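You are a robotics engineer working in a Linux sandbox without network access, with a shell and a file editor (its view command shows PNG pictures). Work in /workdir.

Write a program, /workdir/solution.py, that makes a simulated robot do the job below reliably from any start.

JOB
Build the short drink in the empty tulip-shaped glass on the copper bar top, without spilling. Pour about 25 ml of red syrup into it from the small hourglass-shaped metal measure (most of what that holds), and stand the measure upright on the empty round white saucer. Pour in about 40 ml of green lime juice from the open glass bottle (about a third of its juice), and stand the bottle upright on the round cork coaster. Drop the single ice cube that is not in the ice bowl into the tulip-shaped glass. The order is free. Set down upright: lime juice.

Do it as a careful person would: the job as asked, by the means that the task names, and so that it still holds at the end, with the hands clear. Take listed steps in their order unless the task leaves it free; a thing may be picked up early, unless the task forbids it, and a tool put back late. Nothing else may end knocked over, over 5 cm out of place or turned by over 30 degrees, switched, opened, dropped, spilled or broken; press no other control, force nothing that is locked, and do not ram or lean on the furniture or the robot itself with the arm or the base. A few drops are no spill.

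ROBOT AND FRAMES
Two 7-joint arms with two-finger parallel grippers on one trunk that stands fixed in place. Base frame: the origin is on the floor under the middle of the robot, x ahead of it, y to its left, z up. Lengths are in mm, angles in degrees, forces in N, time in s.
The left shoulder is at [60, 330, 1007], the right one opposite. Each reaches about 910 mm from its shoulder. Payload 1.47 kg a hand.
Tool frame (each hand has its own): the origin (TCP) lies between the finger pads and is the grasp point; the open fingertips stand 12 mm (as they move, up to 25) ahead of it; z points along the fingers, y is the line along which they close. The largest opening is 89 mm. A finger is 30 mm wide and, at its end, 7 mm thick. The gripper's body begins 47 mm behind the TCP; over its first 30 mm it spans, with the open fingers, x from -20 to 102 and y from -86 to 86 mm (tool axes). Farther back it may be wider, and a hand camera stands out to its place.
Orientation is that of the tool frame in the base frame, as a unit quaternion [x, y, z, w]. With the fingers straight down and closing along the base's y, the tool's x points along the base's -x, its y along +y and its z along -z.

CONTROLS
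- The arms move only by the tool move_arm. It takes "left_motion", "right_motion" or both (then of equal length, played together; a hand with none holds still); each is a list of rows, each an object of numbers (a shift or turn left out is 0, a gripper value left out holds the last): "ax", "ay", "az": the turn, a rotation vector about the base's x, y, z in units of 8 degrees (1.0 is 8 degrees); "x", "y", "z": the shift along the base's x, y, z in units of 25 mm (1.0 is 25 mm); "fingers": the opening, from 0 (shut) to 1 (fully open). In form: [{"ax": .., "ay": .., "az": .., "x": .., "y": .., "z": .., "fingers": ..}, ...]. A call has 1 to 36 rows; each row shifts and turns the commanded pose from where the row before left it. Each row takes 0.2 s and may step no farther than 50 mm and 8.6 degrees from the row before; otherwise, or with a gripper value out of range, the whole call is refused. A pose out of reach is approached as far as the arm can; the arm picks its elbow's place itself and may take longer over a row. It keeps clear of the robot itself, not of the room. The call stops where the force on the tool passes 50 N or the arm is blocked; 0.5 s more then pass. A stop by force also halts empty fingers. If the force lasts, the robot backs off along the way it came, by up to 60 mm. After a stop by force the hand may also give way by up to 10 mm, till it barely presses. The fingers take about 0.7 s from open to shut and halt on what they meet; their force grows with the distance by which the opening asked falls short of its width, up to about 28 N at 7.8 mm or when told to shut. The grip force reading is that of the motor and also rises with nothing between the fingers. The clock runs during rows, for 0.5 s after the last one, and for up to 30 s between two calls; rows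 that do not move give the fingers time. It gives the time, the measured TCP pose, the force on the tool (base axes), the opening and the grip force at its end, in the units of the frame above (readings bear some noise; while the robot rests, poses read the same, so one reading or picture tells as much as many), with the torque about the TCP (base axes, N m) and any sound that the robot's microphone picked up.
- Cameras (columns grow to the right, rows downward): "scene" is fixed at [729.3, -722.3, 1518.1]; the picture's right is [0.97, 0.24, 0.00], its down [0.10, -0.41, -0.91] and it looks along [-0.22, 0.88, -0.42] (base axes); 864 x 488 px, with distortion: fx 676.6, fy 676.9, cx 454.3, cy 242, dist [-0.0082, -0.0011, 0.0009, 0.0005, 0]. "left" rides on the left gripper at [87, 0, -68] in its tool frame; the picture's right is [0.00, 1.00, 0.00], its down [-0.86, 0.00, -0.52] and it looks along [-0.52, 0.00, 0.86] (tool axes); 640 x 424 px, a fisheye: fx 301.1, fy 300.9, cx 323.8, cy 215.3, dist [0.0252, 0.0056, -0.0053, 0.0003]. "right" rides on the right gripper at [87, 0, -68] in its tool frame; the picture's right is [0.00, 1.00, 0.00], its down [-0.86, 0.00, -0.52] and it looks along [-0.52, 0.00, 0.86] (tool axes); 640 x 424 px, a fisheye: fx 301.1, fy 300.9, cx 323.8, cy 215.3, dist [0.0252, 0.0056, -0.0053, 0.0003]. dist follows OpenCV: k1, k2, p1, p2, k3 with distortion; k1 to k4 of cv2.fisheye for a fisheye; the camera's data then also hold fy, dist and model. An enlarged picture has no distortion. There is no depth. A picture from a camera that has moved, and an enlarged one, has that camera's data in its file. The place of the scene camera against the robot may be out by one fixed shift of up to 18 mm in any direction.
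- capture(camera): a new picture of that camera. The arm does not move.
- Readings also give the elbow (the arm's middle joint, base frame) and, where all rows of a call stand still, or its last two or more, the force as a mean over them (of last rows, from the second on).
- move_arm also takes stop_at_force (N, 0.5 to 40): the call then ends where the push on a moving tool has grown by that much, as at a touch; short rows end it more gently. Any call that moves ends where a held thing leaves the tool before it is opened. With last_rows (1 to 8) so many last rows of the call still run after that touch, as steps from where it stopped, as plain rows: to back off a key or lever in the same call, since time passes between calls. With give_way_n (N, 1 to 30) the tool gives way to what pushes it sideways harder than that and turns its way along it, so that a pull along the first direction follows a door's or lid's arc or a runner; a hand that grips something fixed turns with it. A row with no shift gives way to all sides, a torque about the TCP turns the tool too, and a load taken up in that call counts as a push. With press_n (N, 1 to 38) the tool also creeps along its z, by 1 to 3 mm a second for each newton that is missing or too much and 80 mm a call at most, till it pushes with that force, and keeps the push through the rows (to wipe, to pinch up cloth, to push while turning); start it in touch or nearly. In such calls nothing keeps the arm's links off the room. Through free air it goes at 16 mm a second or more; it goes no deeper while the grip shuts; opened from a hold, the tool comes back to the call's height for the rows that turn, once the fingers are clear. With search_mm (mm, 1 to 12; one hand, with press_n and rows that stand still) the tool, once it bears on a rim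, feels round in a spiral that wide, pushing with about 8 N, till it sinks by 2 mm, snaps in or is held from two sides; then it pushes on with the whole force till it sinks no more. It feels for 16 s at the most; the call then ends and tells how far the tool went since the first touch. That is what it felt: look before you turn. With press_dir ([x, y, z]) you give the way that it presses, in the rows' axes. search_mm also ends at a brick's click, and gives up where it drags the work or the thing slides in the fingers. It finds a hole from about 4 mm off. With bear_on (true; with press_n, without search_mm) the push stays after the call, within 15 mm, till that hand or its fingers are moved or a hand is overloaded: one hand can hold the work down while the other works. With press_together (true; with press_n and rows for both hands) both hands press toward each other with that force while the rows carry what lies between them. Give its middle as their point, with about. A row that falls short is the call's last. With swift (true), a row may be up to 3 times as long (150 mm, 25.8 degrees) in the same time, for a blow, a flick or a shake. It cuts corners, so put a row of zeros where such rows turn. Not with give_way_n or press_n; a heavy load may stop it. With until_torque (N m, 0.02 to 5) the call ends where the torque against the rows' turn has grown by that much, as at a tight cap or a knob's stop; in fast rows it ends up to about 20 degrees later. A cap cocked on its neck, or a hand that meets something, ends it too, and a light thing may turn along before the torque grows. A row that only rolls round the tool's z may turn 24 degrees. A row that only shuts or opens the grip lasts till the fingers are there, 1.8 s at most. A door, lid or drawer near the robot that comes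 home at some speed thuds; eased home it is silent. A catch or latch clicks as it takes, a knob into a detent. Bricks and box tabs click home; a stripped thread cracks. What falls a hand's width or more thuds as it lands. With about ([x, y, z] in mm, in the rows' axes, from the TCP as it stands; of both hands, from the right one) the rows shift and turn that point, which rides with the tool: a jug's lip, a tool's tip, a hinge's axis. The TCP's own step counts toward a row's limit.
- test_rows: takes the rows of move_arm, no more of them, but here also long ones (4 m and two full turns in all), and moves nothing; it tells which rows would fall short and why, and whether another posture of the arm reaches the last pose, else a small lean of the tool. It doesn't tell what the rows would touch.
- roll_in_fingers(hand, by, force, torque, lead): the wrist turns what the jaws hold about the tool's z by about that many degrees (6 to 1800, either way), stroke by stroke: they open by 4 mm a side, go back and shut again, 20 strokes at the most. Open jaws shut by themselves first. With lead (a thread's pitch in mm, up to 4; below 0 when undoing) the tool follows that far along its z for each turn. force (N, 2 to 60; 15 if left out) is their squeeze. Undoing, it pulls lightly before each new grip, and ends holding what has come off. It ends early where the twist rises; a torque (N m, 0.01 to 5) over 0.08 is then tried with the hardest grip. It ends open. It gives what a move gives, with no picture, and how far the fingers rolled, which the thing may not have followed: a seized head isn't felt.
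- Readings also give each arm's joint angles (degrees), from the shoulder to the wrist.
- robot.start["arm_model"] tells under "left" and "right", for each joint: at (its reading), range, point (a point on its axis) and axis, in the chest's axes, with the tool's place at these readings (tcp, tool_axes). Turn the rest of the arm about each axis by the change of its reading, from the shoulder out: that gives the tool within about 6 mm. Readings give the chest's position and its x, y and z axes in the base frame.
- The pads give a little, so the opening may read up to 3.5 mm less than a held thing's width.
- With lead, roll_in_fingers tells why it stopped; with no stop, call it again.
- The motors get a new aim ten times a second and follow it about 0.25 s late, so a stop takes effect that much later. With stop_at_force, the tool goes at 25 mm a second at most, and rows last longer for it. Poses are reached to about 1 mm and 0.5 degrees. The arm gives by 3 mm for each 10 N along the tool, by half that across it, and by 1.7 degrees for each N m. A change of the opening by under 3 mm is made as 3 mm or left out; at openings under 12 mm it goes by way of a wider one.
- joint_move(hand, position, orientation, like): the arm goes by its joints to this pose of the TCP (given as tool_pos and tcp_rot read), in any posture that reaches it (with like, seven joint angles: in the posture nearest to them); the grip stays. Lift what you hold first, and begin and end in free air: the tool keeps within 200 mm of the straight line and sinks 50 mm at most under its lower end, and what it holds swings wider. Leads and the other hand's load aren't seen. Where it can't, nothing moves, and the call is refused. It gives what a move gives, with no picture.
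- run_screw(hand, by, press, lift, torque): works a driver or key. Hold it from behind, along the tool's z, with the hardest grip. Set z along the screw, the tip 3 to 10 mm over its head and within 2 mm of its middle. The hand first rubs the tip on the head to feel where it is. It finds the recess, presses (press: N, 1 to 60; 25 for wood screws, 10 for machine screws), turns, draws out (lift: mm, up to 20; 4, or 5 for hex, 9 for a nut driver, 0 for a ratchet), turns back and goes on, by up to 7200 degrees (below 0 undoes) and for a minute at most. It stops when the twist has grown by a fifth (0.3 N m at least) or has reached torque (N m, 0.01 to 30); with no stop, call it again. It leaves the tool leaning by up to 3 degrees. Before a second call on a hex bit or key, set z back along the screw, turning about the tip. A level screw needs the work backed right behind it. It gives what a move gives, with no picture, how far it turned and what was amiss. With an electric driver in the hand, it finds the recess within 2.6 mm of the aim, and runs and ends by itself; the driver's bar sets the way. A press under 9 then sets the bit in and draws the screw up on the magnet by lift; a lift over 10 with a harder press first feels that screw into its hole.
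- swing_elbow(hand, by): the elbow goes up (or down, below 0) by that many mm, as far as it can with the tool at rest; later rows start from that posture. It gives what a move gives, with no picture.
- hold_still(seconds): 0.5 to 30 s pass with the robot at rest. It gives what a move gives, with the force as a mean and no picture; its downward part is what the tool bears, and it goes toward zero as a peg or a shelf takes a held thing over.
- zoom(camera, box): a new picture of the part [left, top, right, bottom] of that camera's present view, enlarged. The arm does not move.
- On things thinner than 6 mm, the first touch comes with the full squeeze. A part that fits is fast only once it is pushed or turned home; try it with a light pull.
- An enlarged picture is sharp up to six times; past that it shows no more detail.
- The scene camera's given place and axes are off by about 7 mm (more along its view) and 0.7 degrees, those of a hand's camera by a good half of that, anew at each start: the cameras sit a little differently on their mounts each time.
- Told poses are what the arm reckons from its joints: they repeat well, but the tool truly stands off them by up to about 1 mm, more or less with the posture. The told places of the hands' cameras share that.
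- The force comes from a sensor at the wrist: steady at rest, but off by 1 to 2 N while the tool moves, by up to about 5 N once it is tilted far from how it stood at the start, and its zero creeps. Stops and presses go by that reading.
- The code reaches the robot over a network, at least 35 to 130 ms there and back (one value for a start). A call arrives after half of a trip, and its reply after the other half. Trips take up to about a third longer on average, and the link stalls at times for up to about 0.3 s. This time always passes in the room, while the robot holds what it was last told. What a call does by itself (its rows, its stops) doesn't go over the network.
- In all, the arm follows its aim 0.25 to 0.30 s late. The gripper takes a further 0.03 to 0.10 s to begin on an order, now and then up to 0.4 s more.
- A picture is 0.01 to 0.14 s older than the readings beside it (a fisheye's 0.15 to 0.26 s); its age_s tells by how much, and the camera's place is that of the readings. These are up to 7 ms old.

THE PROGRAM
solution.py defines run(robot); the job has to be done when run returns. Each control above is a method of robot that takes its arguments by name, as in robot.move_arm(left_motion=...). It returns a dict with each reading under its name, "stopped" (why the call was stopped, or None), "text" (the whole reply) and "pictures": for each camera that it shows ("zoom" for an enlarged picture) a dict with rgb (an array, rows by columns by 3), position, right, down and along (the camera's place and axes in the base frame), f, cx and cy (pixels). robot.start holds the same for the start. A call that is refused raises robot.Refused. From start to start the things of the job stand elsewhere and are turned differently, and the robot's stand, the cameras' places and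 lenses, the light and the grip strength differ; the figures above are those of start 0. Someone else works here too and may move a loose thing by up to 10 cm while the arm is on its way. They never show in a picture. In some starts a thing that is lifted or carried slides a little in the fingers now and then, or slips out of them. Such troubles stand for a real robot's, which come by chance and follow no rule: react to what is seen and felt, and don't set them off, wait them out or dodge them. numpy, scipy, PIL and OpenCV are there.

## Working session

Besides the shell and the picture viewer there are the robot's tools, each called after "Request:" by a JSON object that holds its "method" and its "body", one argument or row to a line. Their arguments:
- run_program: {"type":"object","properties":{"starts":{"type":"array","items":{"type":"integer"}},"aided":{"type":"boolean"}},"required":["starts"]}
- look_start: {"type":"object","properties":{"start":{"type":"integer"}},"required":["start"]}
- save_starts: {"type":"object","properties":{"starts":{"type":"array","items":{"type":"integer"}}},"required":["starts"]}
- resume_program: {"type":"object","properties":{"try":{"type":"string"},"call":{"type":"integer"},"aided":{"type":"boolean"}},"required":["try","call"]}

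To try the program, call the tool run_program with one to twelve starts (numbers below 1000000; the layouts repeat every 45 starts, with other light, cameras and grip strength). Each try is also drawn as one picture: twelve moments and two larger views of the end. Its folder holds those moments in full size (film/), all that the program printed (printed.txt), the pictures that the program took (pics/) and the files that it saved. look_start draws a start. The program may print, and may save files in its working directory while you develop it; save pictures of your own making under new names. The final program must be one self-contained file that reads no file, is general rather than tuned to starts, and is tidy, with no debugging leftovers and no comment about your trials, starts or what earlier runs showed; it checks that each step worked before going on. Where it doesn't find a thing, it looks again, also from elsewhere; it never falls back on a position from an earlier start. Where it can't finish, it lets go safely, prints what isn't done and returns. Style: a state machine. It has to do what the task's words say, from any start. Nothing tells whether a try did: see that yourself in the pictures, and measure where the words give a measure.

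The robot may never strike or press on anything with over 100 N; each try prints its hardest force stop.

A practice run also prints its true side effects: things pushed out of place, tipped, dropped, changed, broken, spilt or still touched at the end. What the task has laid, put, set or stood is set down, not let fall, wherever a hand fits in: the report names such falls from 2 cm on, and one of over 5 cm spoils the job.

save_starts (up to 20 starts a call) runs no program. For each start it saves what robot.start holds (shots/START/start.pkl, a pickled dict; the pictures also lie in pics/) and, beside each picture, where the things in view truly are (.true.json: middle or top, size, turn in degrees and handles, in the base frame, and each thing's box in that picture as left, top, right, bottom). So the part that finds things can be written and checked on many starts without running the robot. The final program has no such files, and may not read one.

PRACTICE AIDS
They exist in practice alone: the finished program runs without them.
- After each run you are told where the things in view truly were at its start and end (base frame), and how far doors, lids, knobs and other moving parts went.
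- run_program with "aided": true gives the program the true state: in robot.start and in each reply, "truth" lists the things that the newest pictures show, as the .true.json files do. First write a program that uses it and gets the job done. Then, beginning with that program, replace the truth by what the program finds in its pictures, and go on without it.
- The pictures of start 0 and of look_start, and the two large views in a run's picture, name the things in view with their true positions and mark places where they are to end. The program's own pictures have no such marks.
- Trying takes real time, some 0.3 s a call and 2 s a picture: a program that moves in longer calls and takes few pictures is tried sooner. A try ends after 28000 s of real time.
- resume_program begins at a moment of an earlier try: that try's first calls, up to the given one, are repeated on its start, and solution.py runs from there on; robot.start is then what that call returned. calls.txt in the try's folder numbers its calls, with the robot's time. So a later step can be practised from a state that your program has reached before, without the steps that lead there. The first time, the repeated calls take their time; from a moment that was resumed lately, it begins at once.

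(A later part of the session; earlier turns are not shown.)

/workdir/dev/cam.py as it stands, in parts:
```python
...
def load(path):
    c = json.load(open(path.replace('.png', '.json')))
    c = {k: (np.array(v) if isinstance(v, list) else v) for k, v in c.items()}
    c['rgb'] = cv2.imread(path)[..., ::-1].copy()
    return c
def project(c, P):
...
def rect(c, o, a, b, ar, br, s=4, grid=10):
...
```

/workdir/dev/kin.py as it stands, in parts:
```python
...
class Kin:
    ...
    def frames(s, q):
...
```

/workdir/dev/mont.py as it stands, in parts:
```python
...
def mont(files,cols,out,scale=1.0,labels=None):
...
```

View /workdir/view/a.png

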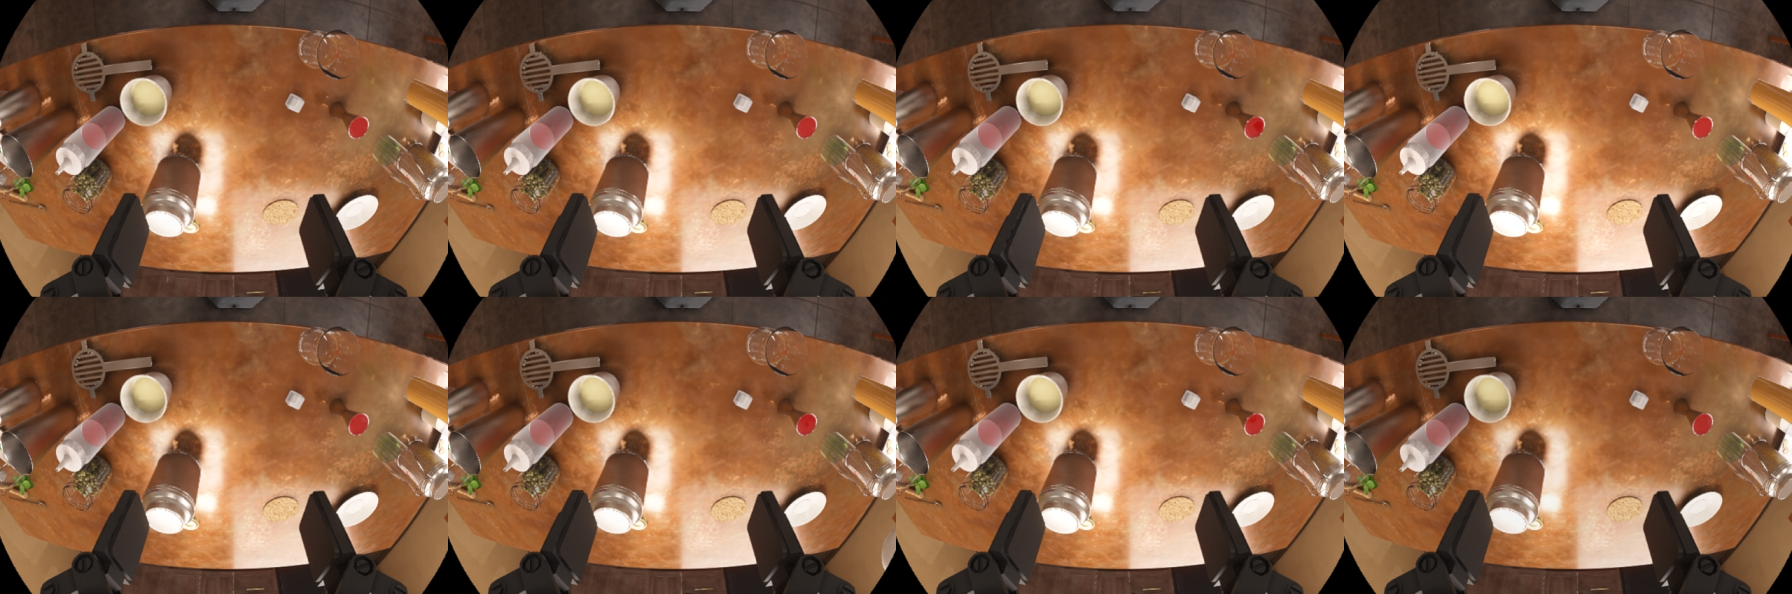

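View /workdir/view/b.png

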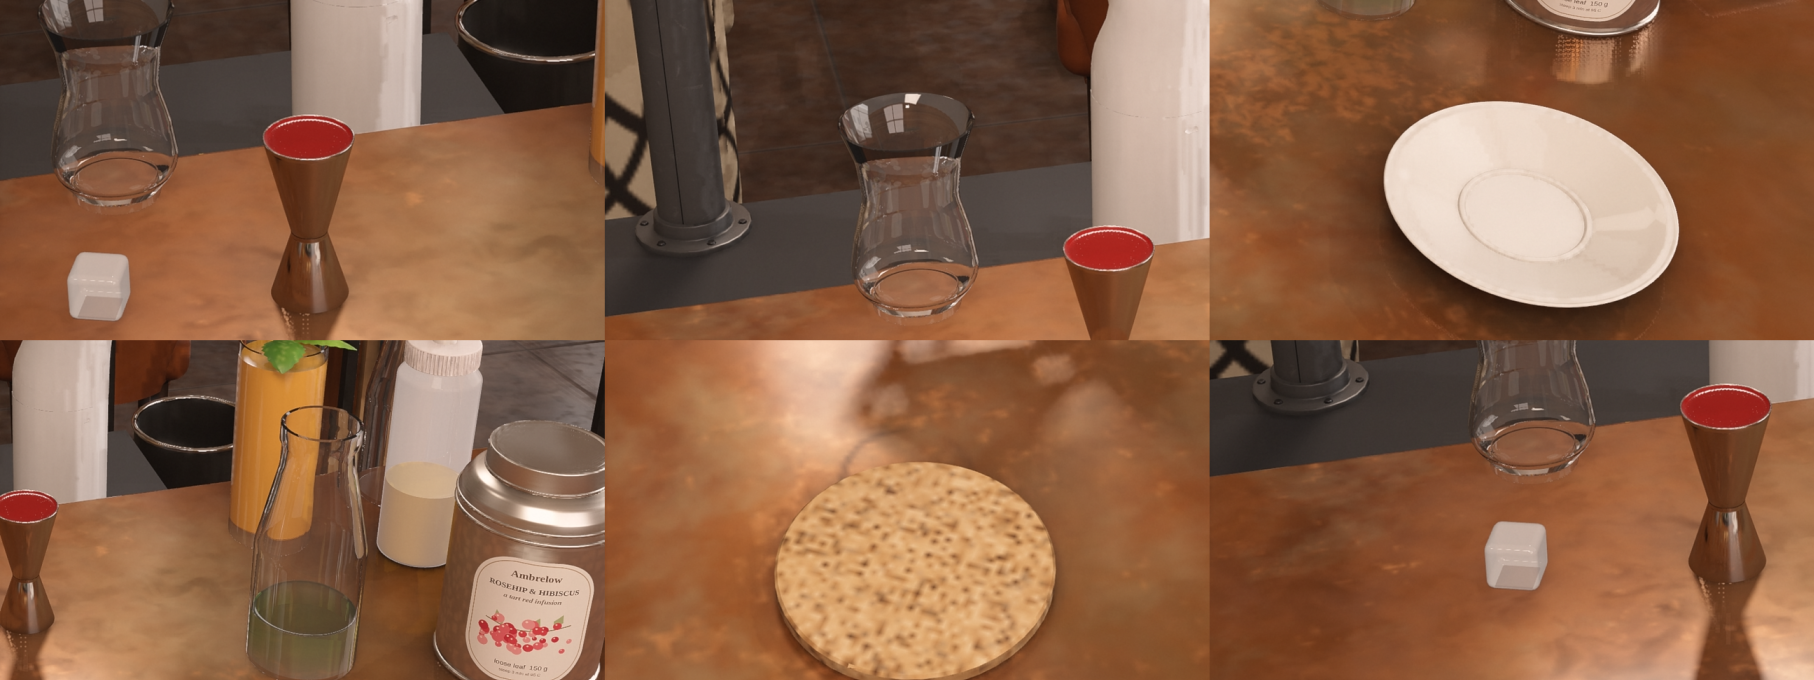

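```bash
cd /workdir; cat > dev/hull.py <<'E'
import sys,pickle; sys.path.insert(0,'dev')
from kin import *; from cam import *; from mont import mont
m,log=pickle.load(open('runs/006_start25/sil.pkl','rb'))
k=Kin(m['left'],np.array([0,0,1007.]))
I=np.array([l[1]['rgb'] for l in log]).astype(np.float32)
lum=I.min(3)
bg=np.percentile(lum,12,axis=0)
P0,A0=k.point,k.axis
def unit(v): return v/np.linalg.norm(v)
# link frames (origin, e1, e2, e3) in the reference posture
def fr(o,a,b):
    a=unit(a); b=unit(b-a*(a@b)); return o,np.array([a,b,np.cross(a,b)])
F={0:fr(P0[0],A0[0],A0[1]),1:fr(P0[1],A0[2],A0[1]),2:fr(P0[3],A0[2],A0[3]),3:fr(P0[3],A0[4],A0[3]),4:fr(P0[4],A0[4],A0[5]),5:fr(P0[5],A0[6],A0[5])}
print({i:(F[i][1]@(P0[[1,2,3,4,6]]-F[i][0]).T).T.round().tolist() for i in F})
g=np.arange(-260,261,5.)
g2=np.arange(-140,141,5.)
G=np.stack(np.meshgrid(g,g2,g2,indexing='ij'),-1).reshape(-1,3)
ims=[]
for li in (0,1,2,3,4,5):
    o,E=F[li]; X0=G@E+o-P0[li]
    out=np.zeros(len(G)); seen=np.zeros(len(G))
    for n,l in enumerate(log):
        P,A,R,t,Rt=k.frames(np.radians(l[0]))
        X=X0@R[0,li].T+P[0,li]
        uv=project(l[1],X); u,v=np.round(uv).astype(int).T
        ok=(u>=0)&(u<864)&(v>=0)&(v<488); u=u.clip(0,863); v=v.clip(0,487)
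        im=I[n]; sat=(im.max(2)-im.min(2))/(im.max(2)+1)
        notarm=cv2.blur(((lum[n]<70)|(sat>0.3)).astype(np.float32),(3,3))>0.4
        out+=ok&notarm[v,u]; seen+=ok
    occ=((out<=0.06*seen+0.5)&(seen>=6)).reshape(len(g),len(g2),len(g2))
    for ax in (2,1):
        im=(occ.sum(ax).T*10).clip(0,255).astype(np.uint8); im=np.where(im>0,im//2+120,0).astype(np.uint8)
        im=cv2.cvtColor(cv2.resize(im,None,fx=5,fy=5,interpolation=cv2.INTER_NEAREST),cv2.COLOR_GRAY2BGR)
        for x in range(-250,251,50): cv2.line(im,(x+262,0),(x+262,300),(0,200,255*(x==0)),1)
        for x in range(-100,101,50): cv2.line(im,(0,x+142),(600,x+142),(0,200,255*(x==0)),1)
        cv2.putText(im,f'link{li+1} e1 vs e{4-ax}',(5,15),0,.5,(0,255,255)); ims.append(im)
mont([ims[i] for i in (0,2,4,1,3,5,6,8,10,7,9,11)],3,'view/a.png')
mont([l[1]['rgb'][:300,300:750,::-1] for l in log[::3]],4,'view/b.png')
E
python3 dev/hull.py
```

```text
{0: [[0.0, 0.0, 0.0], [-238.0, -0.0, -170.0], [-266.0, 21.0, -131.0], [-500.0, 158.0, 92.0], [-403.0, 193.0, 160.0]], 1: [[0.0, 0.0, 0.0], [-293.0, -0.0, -0.0], [-293.0, 21.0, 48.0], [-353.0, 158.0, 366.0], [-235.0, 193.0, 365.0]], 2: [[293.0, 0.0, -52.0], [0.0, 0.0, -53.0], [0.0, 0.0, 0.0], [-60.0, 0.0, 346.0], [58.0, 32.0, 359.0]], 3: [[38.0, 0.0, 295.0], [52.0, 0.0, 3.0], [0.0, 0.0, 0.0], [-342.0, 0.0, -78.0], [-361.0, 32.0, 40.0]], 4: [[380.0, -99.0, 359.0], [395.0, -21.0, 77.0], [342.0, -21.0, 75.0], [0.0, 0.0, 0.0], [-19.0, 0.0, 122.0]], 5: [[-500.0, -99.0, 155.0], [-261.0, -21.0, 306.0], [-233.0, -20.0, 262.0], [0.0, 0.0, 0.0], [-97.0, 0.0, -76.0]]}
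```

View /workdir/view/a.png

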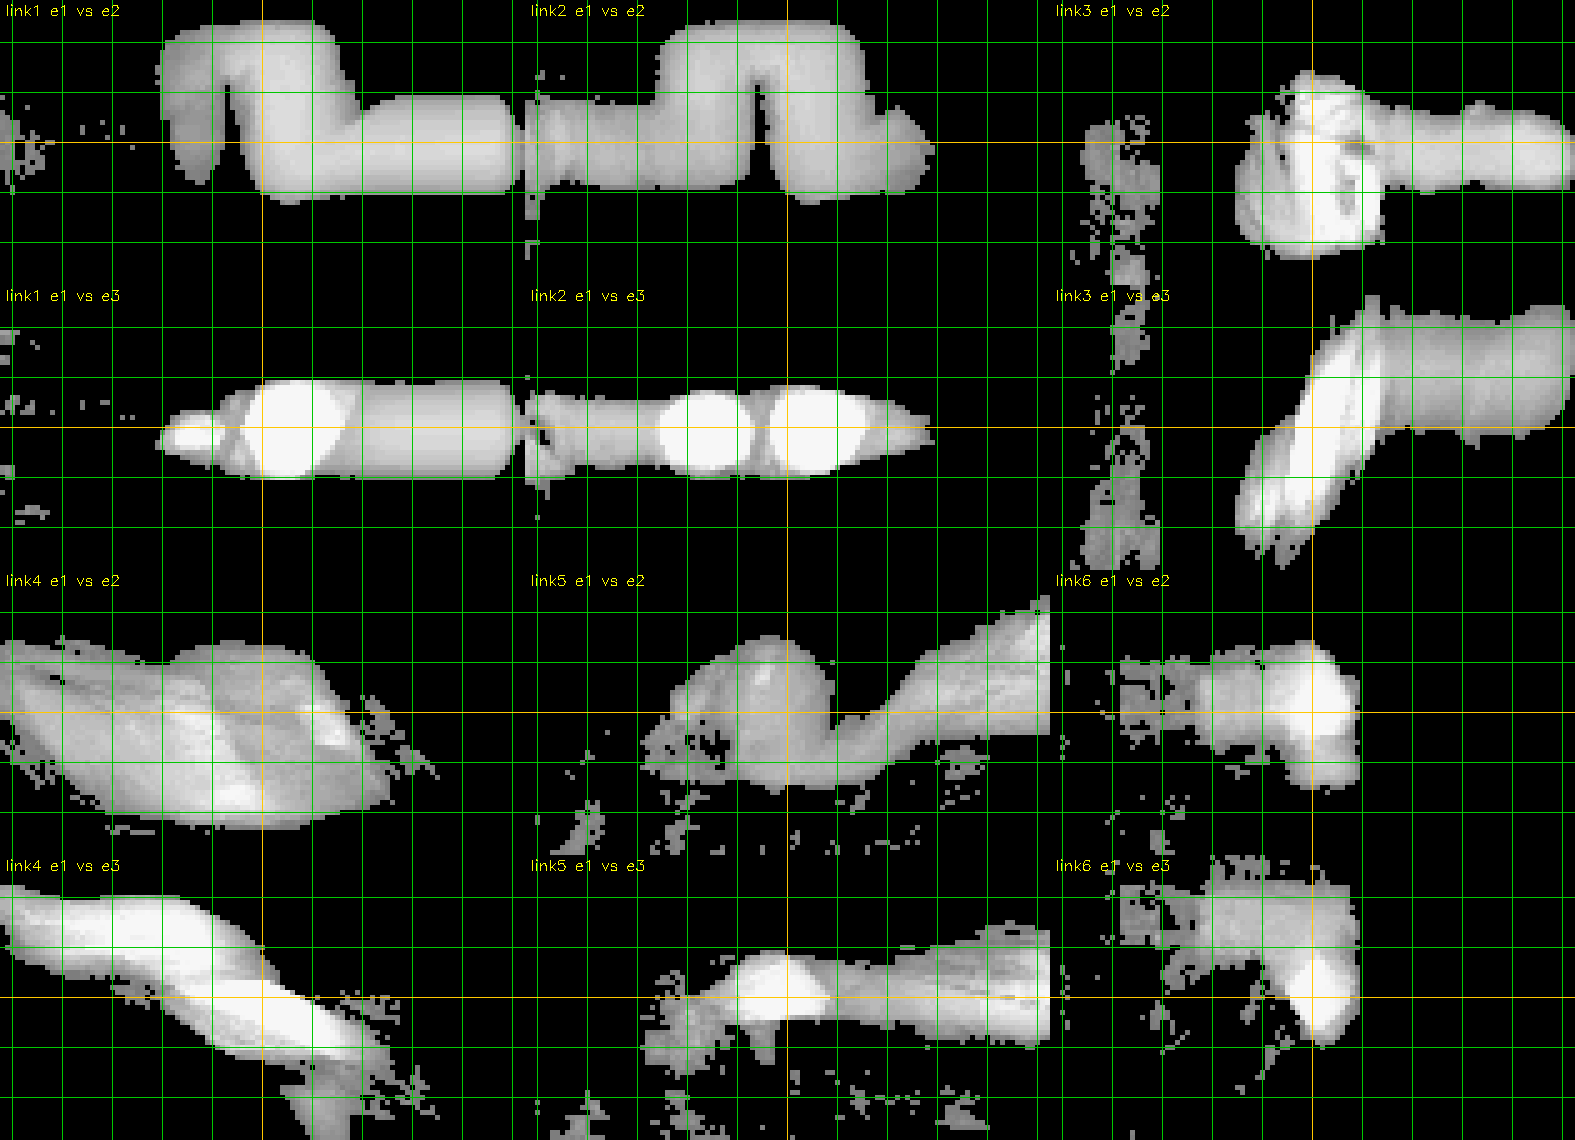

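```bash
cd /workdir; python3 - <<'E'
import sys,glob; sys.path.insert(0,'dev')
from cam import *; from mont import mont
fs=sorted(glob.glob('runs/006_start25/pics/*zoom.png'))
ims=[]
for f,p,rg,s in [(fs[0],[504,185,940],((-40,40),(-20,110)),7),(fs[1],[386,108,940],((-50,50),(-20,130)),6),(fs[3],[592,348,940],((-50,50),(-20,190)),4.3)]:
    c=load(f); d=np.array(p)-c['position']; a=np.array([d[1],-d[0],0]); a/=np.linalg.norm(a)
    print(np.degrees(np.arctan2(-d[2]-50,np.hypot(d[0],d[1]))))
    ims.append(rect(c,p,a,[0,0,1],*rg,s))
mont(ims,3,'view/a.png')
E
```

```text
31.391908108471412
28.49334079663988
32.25853412194925
```

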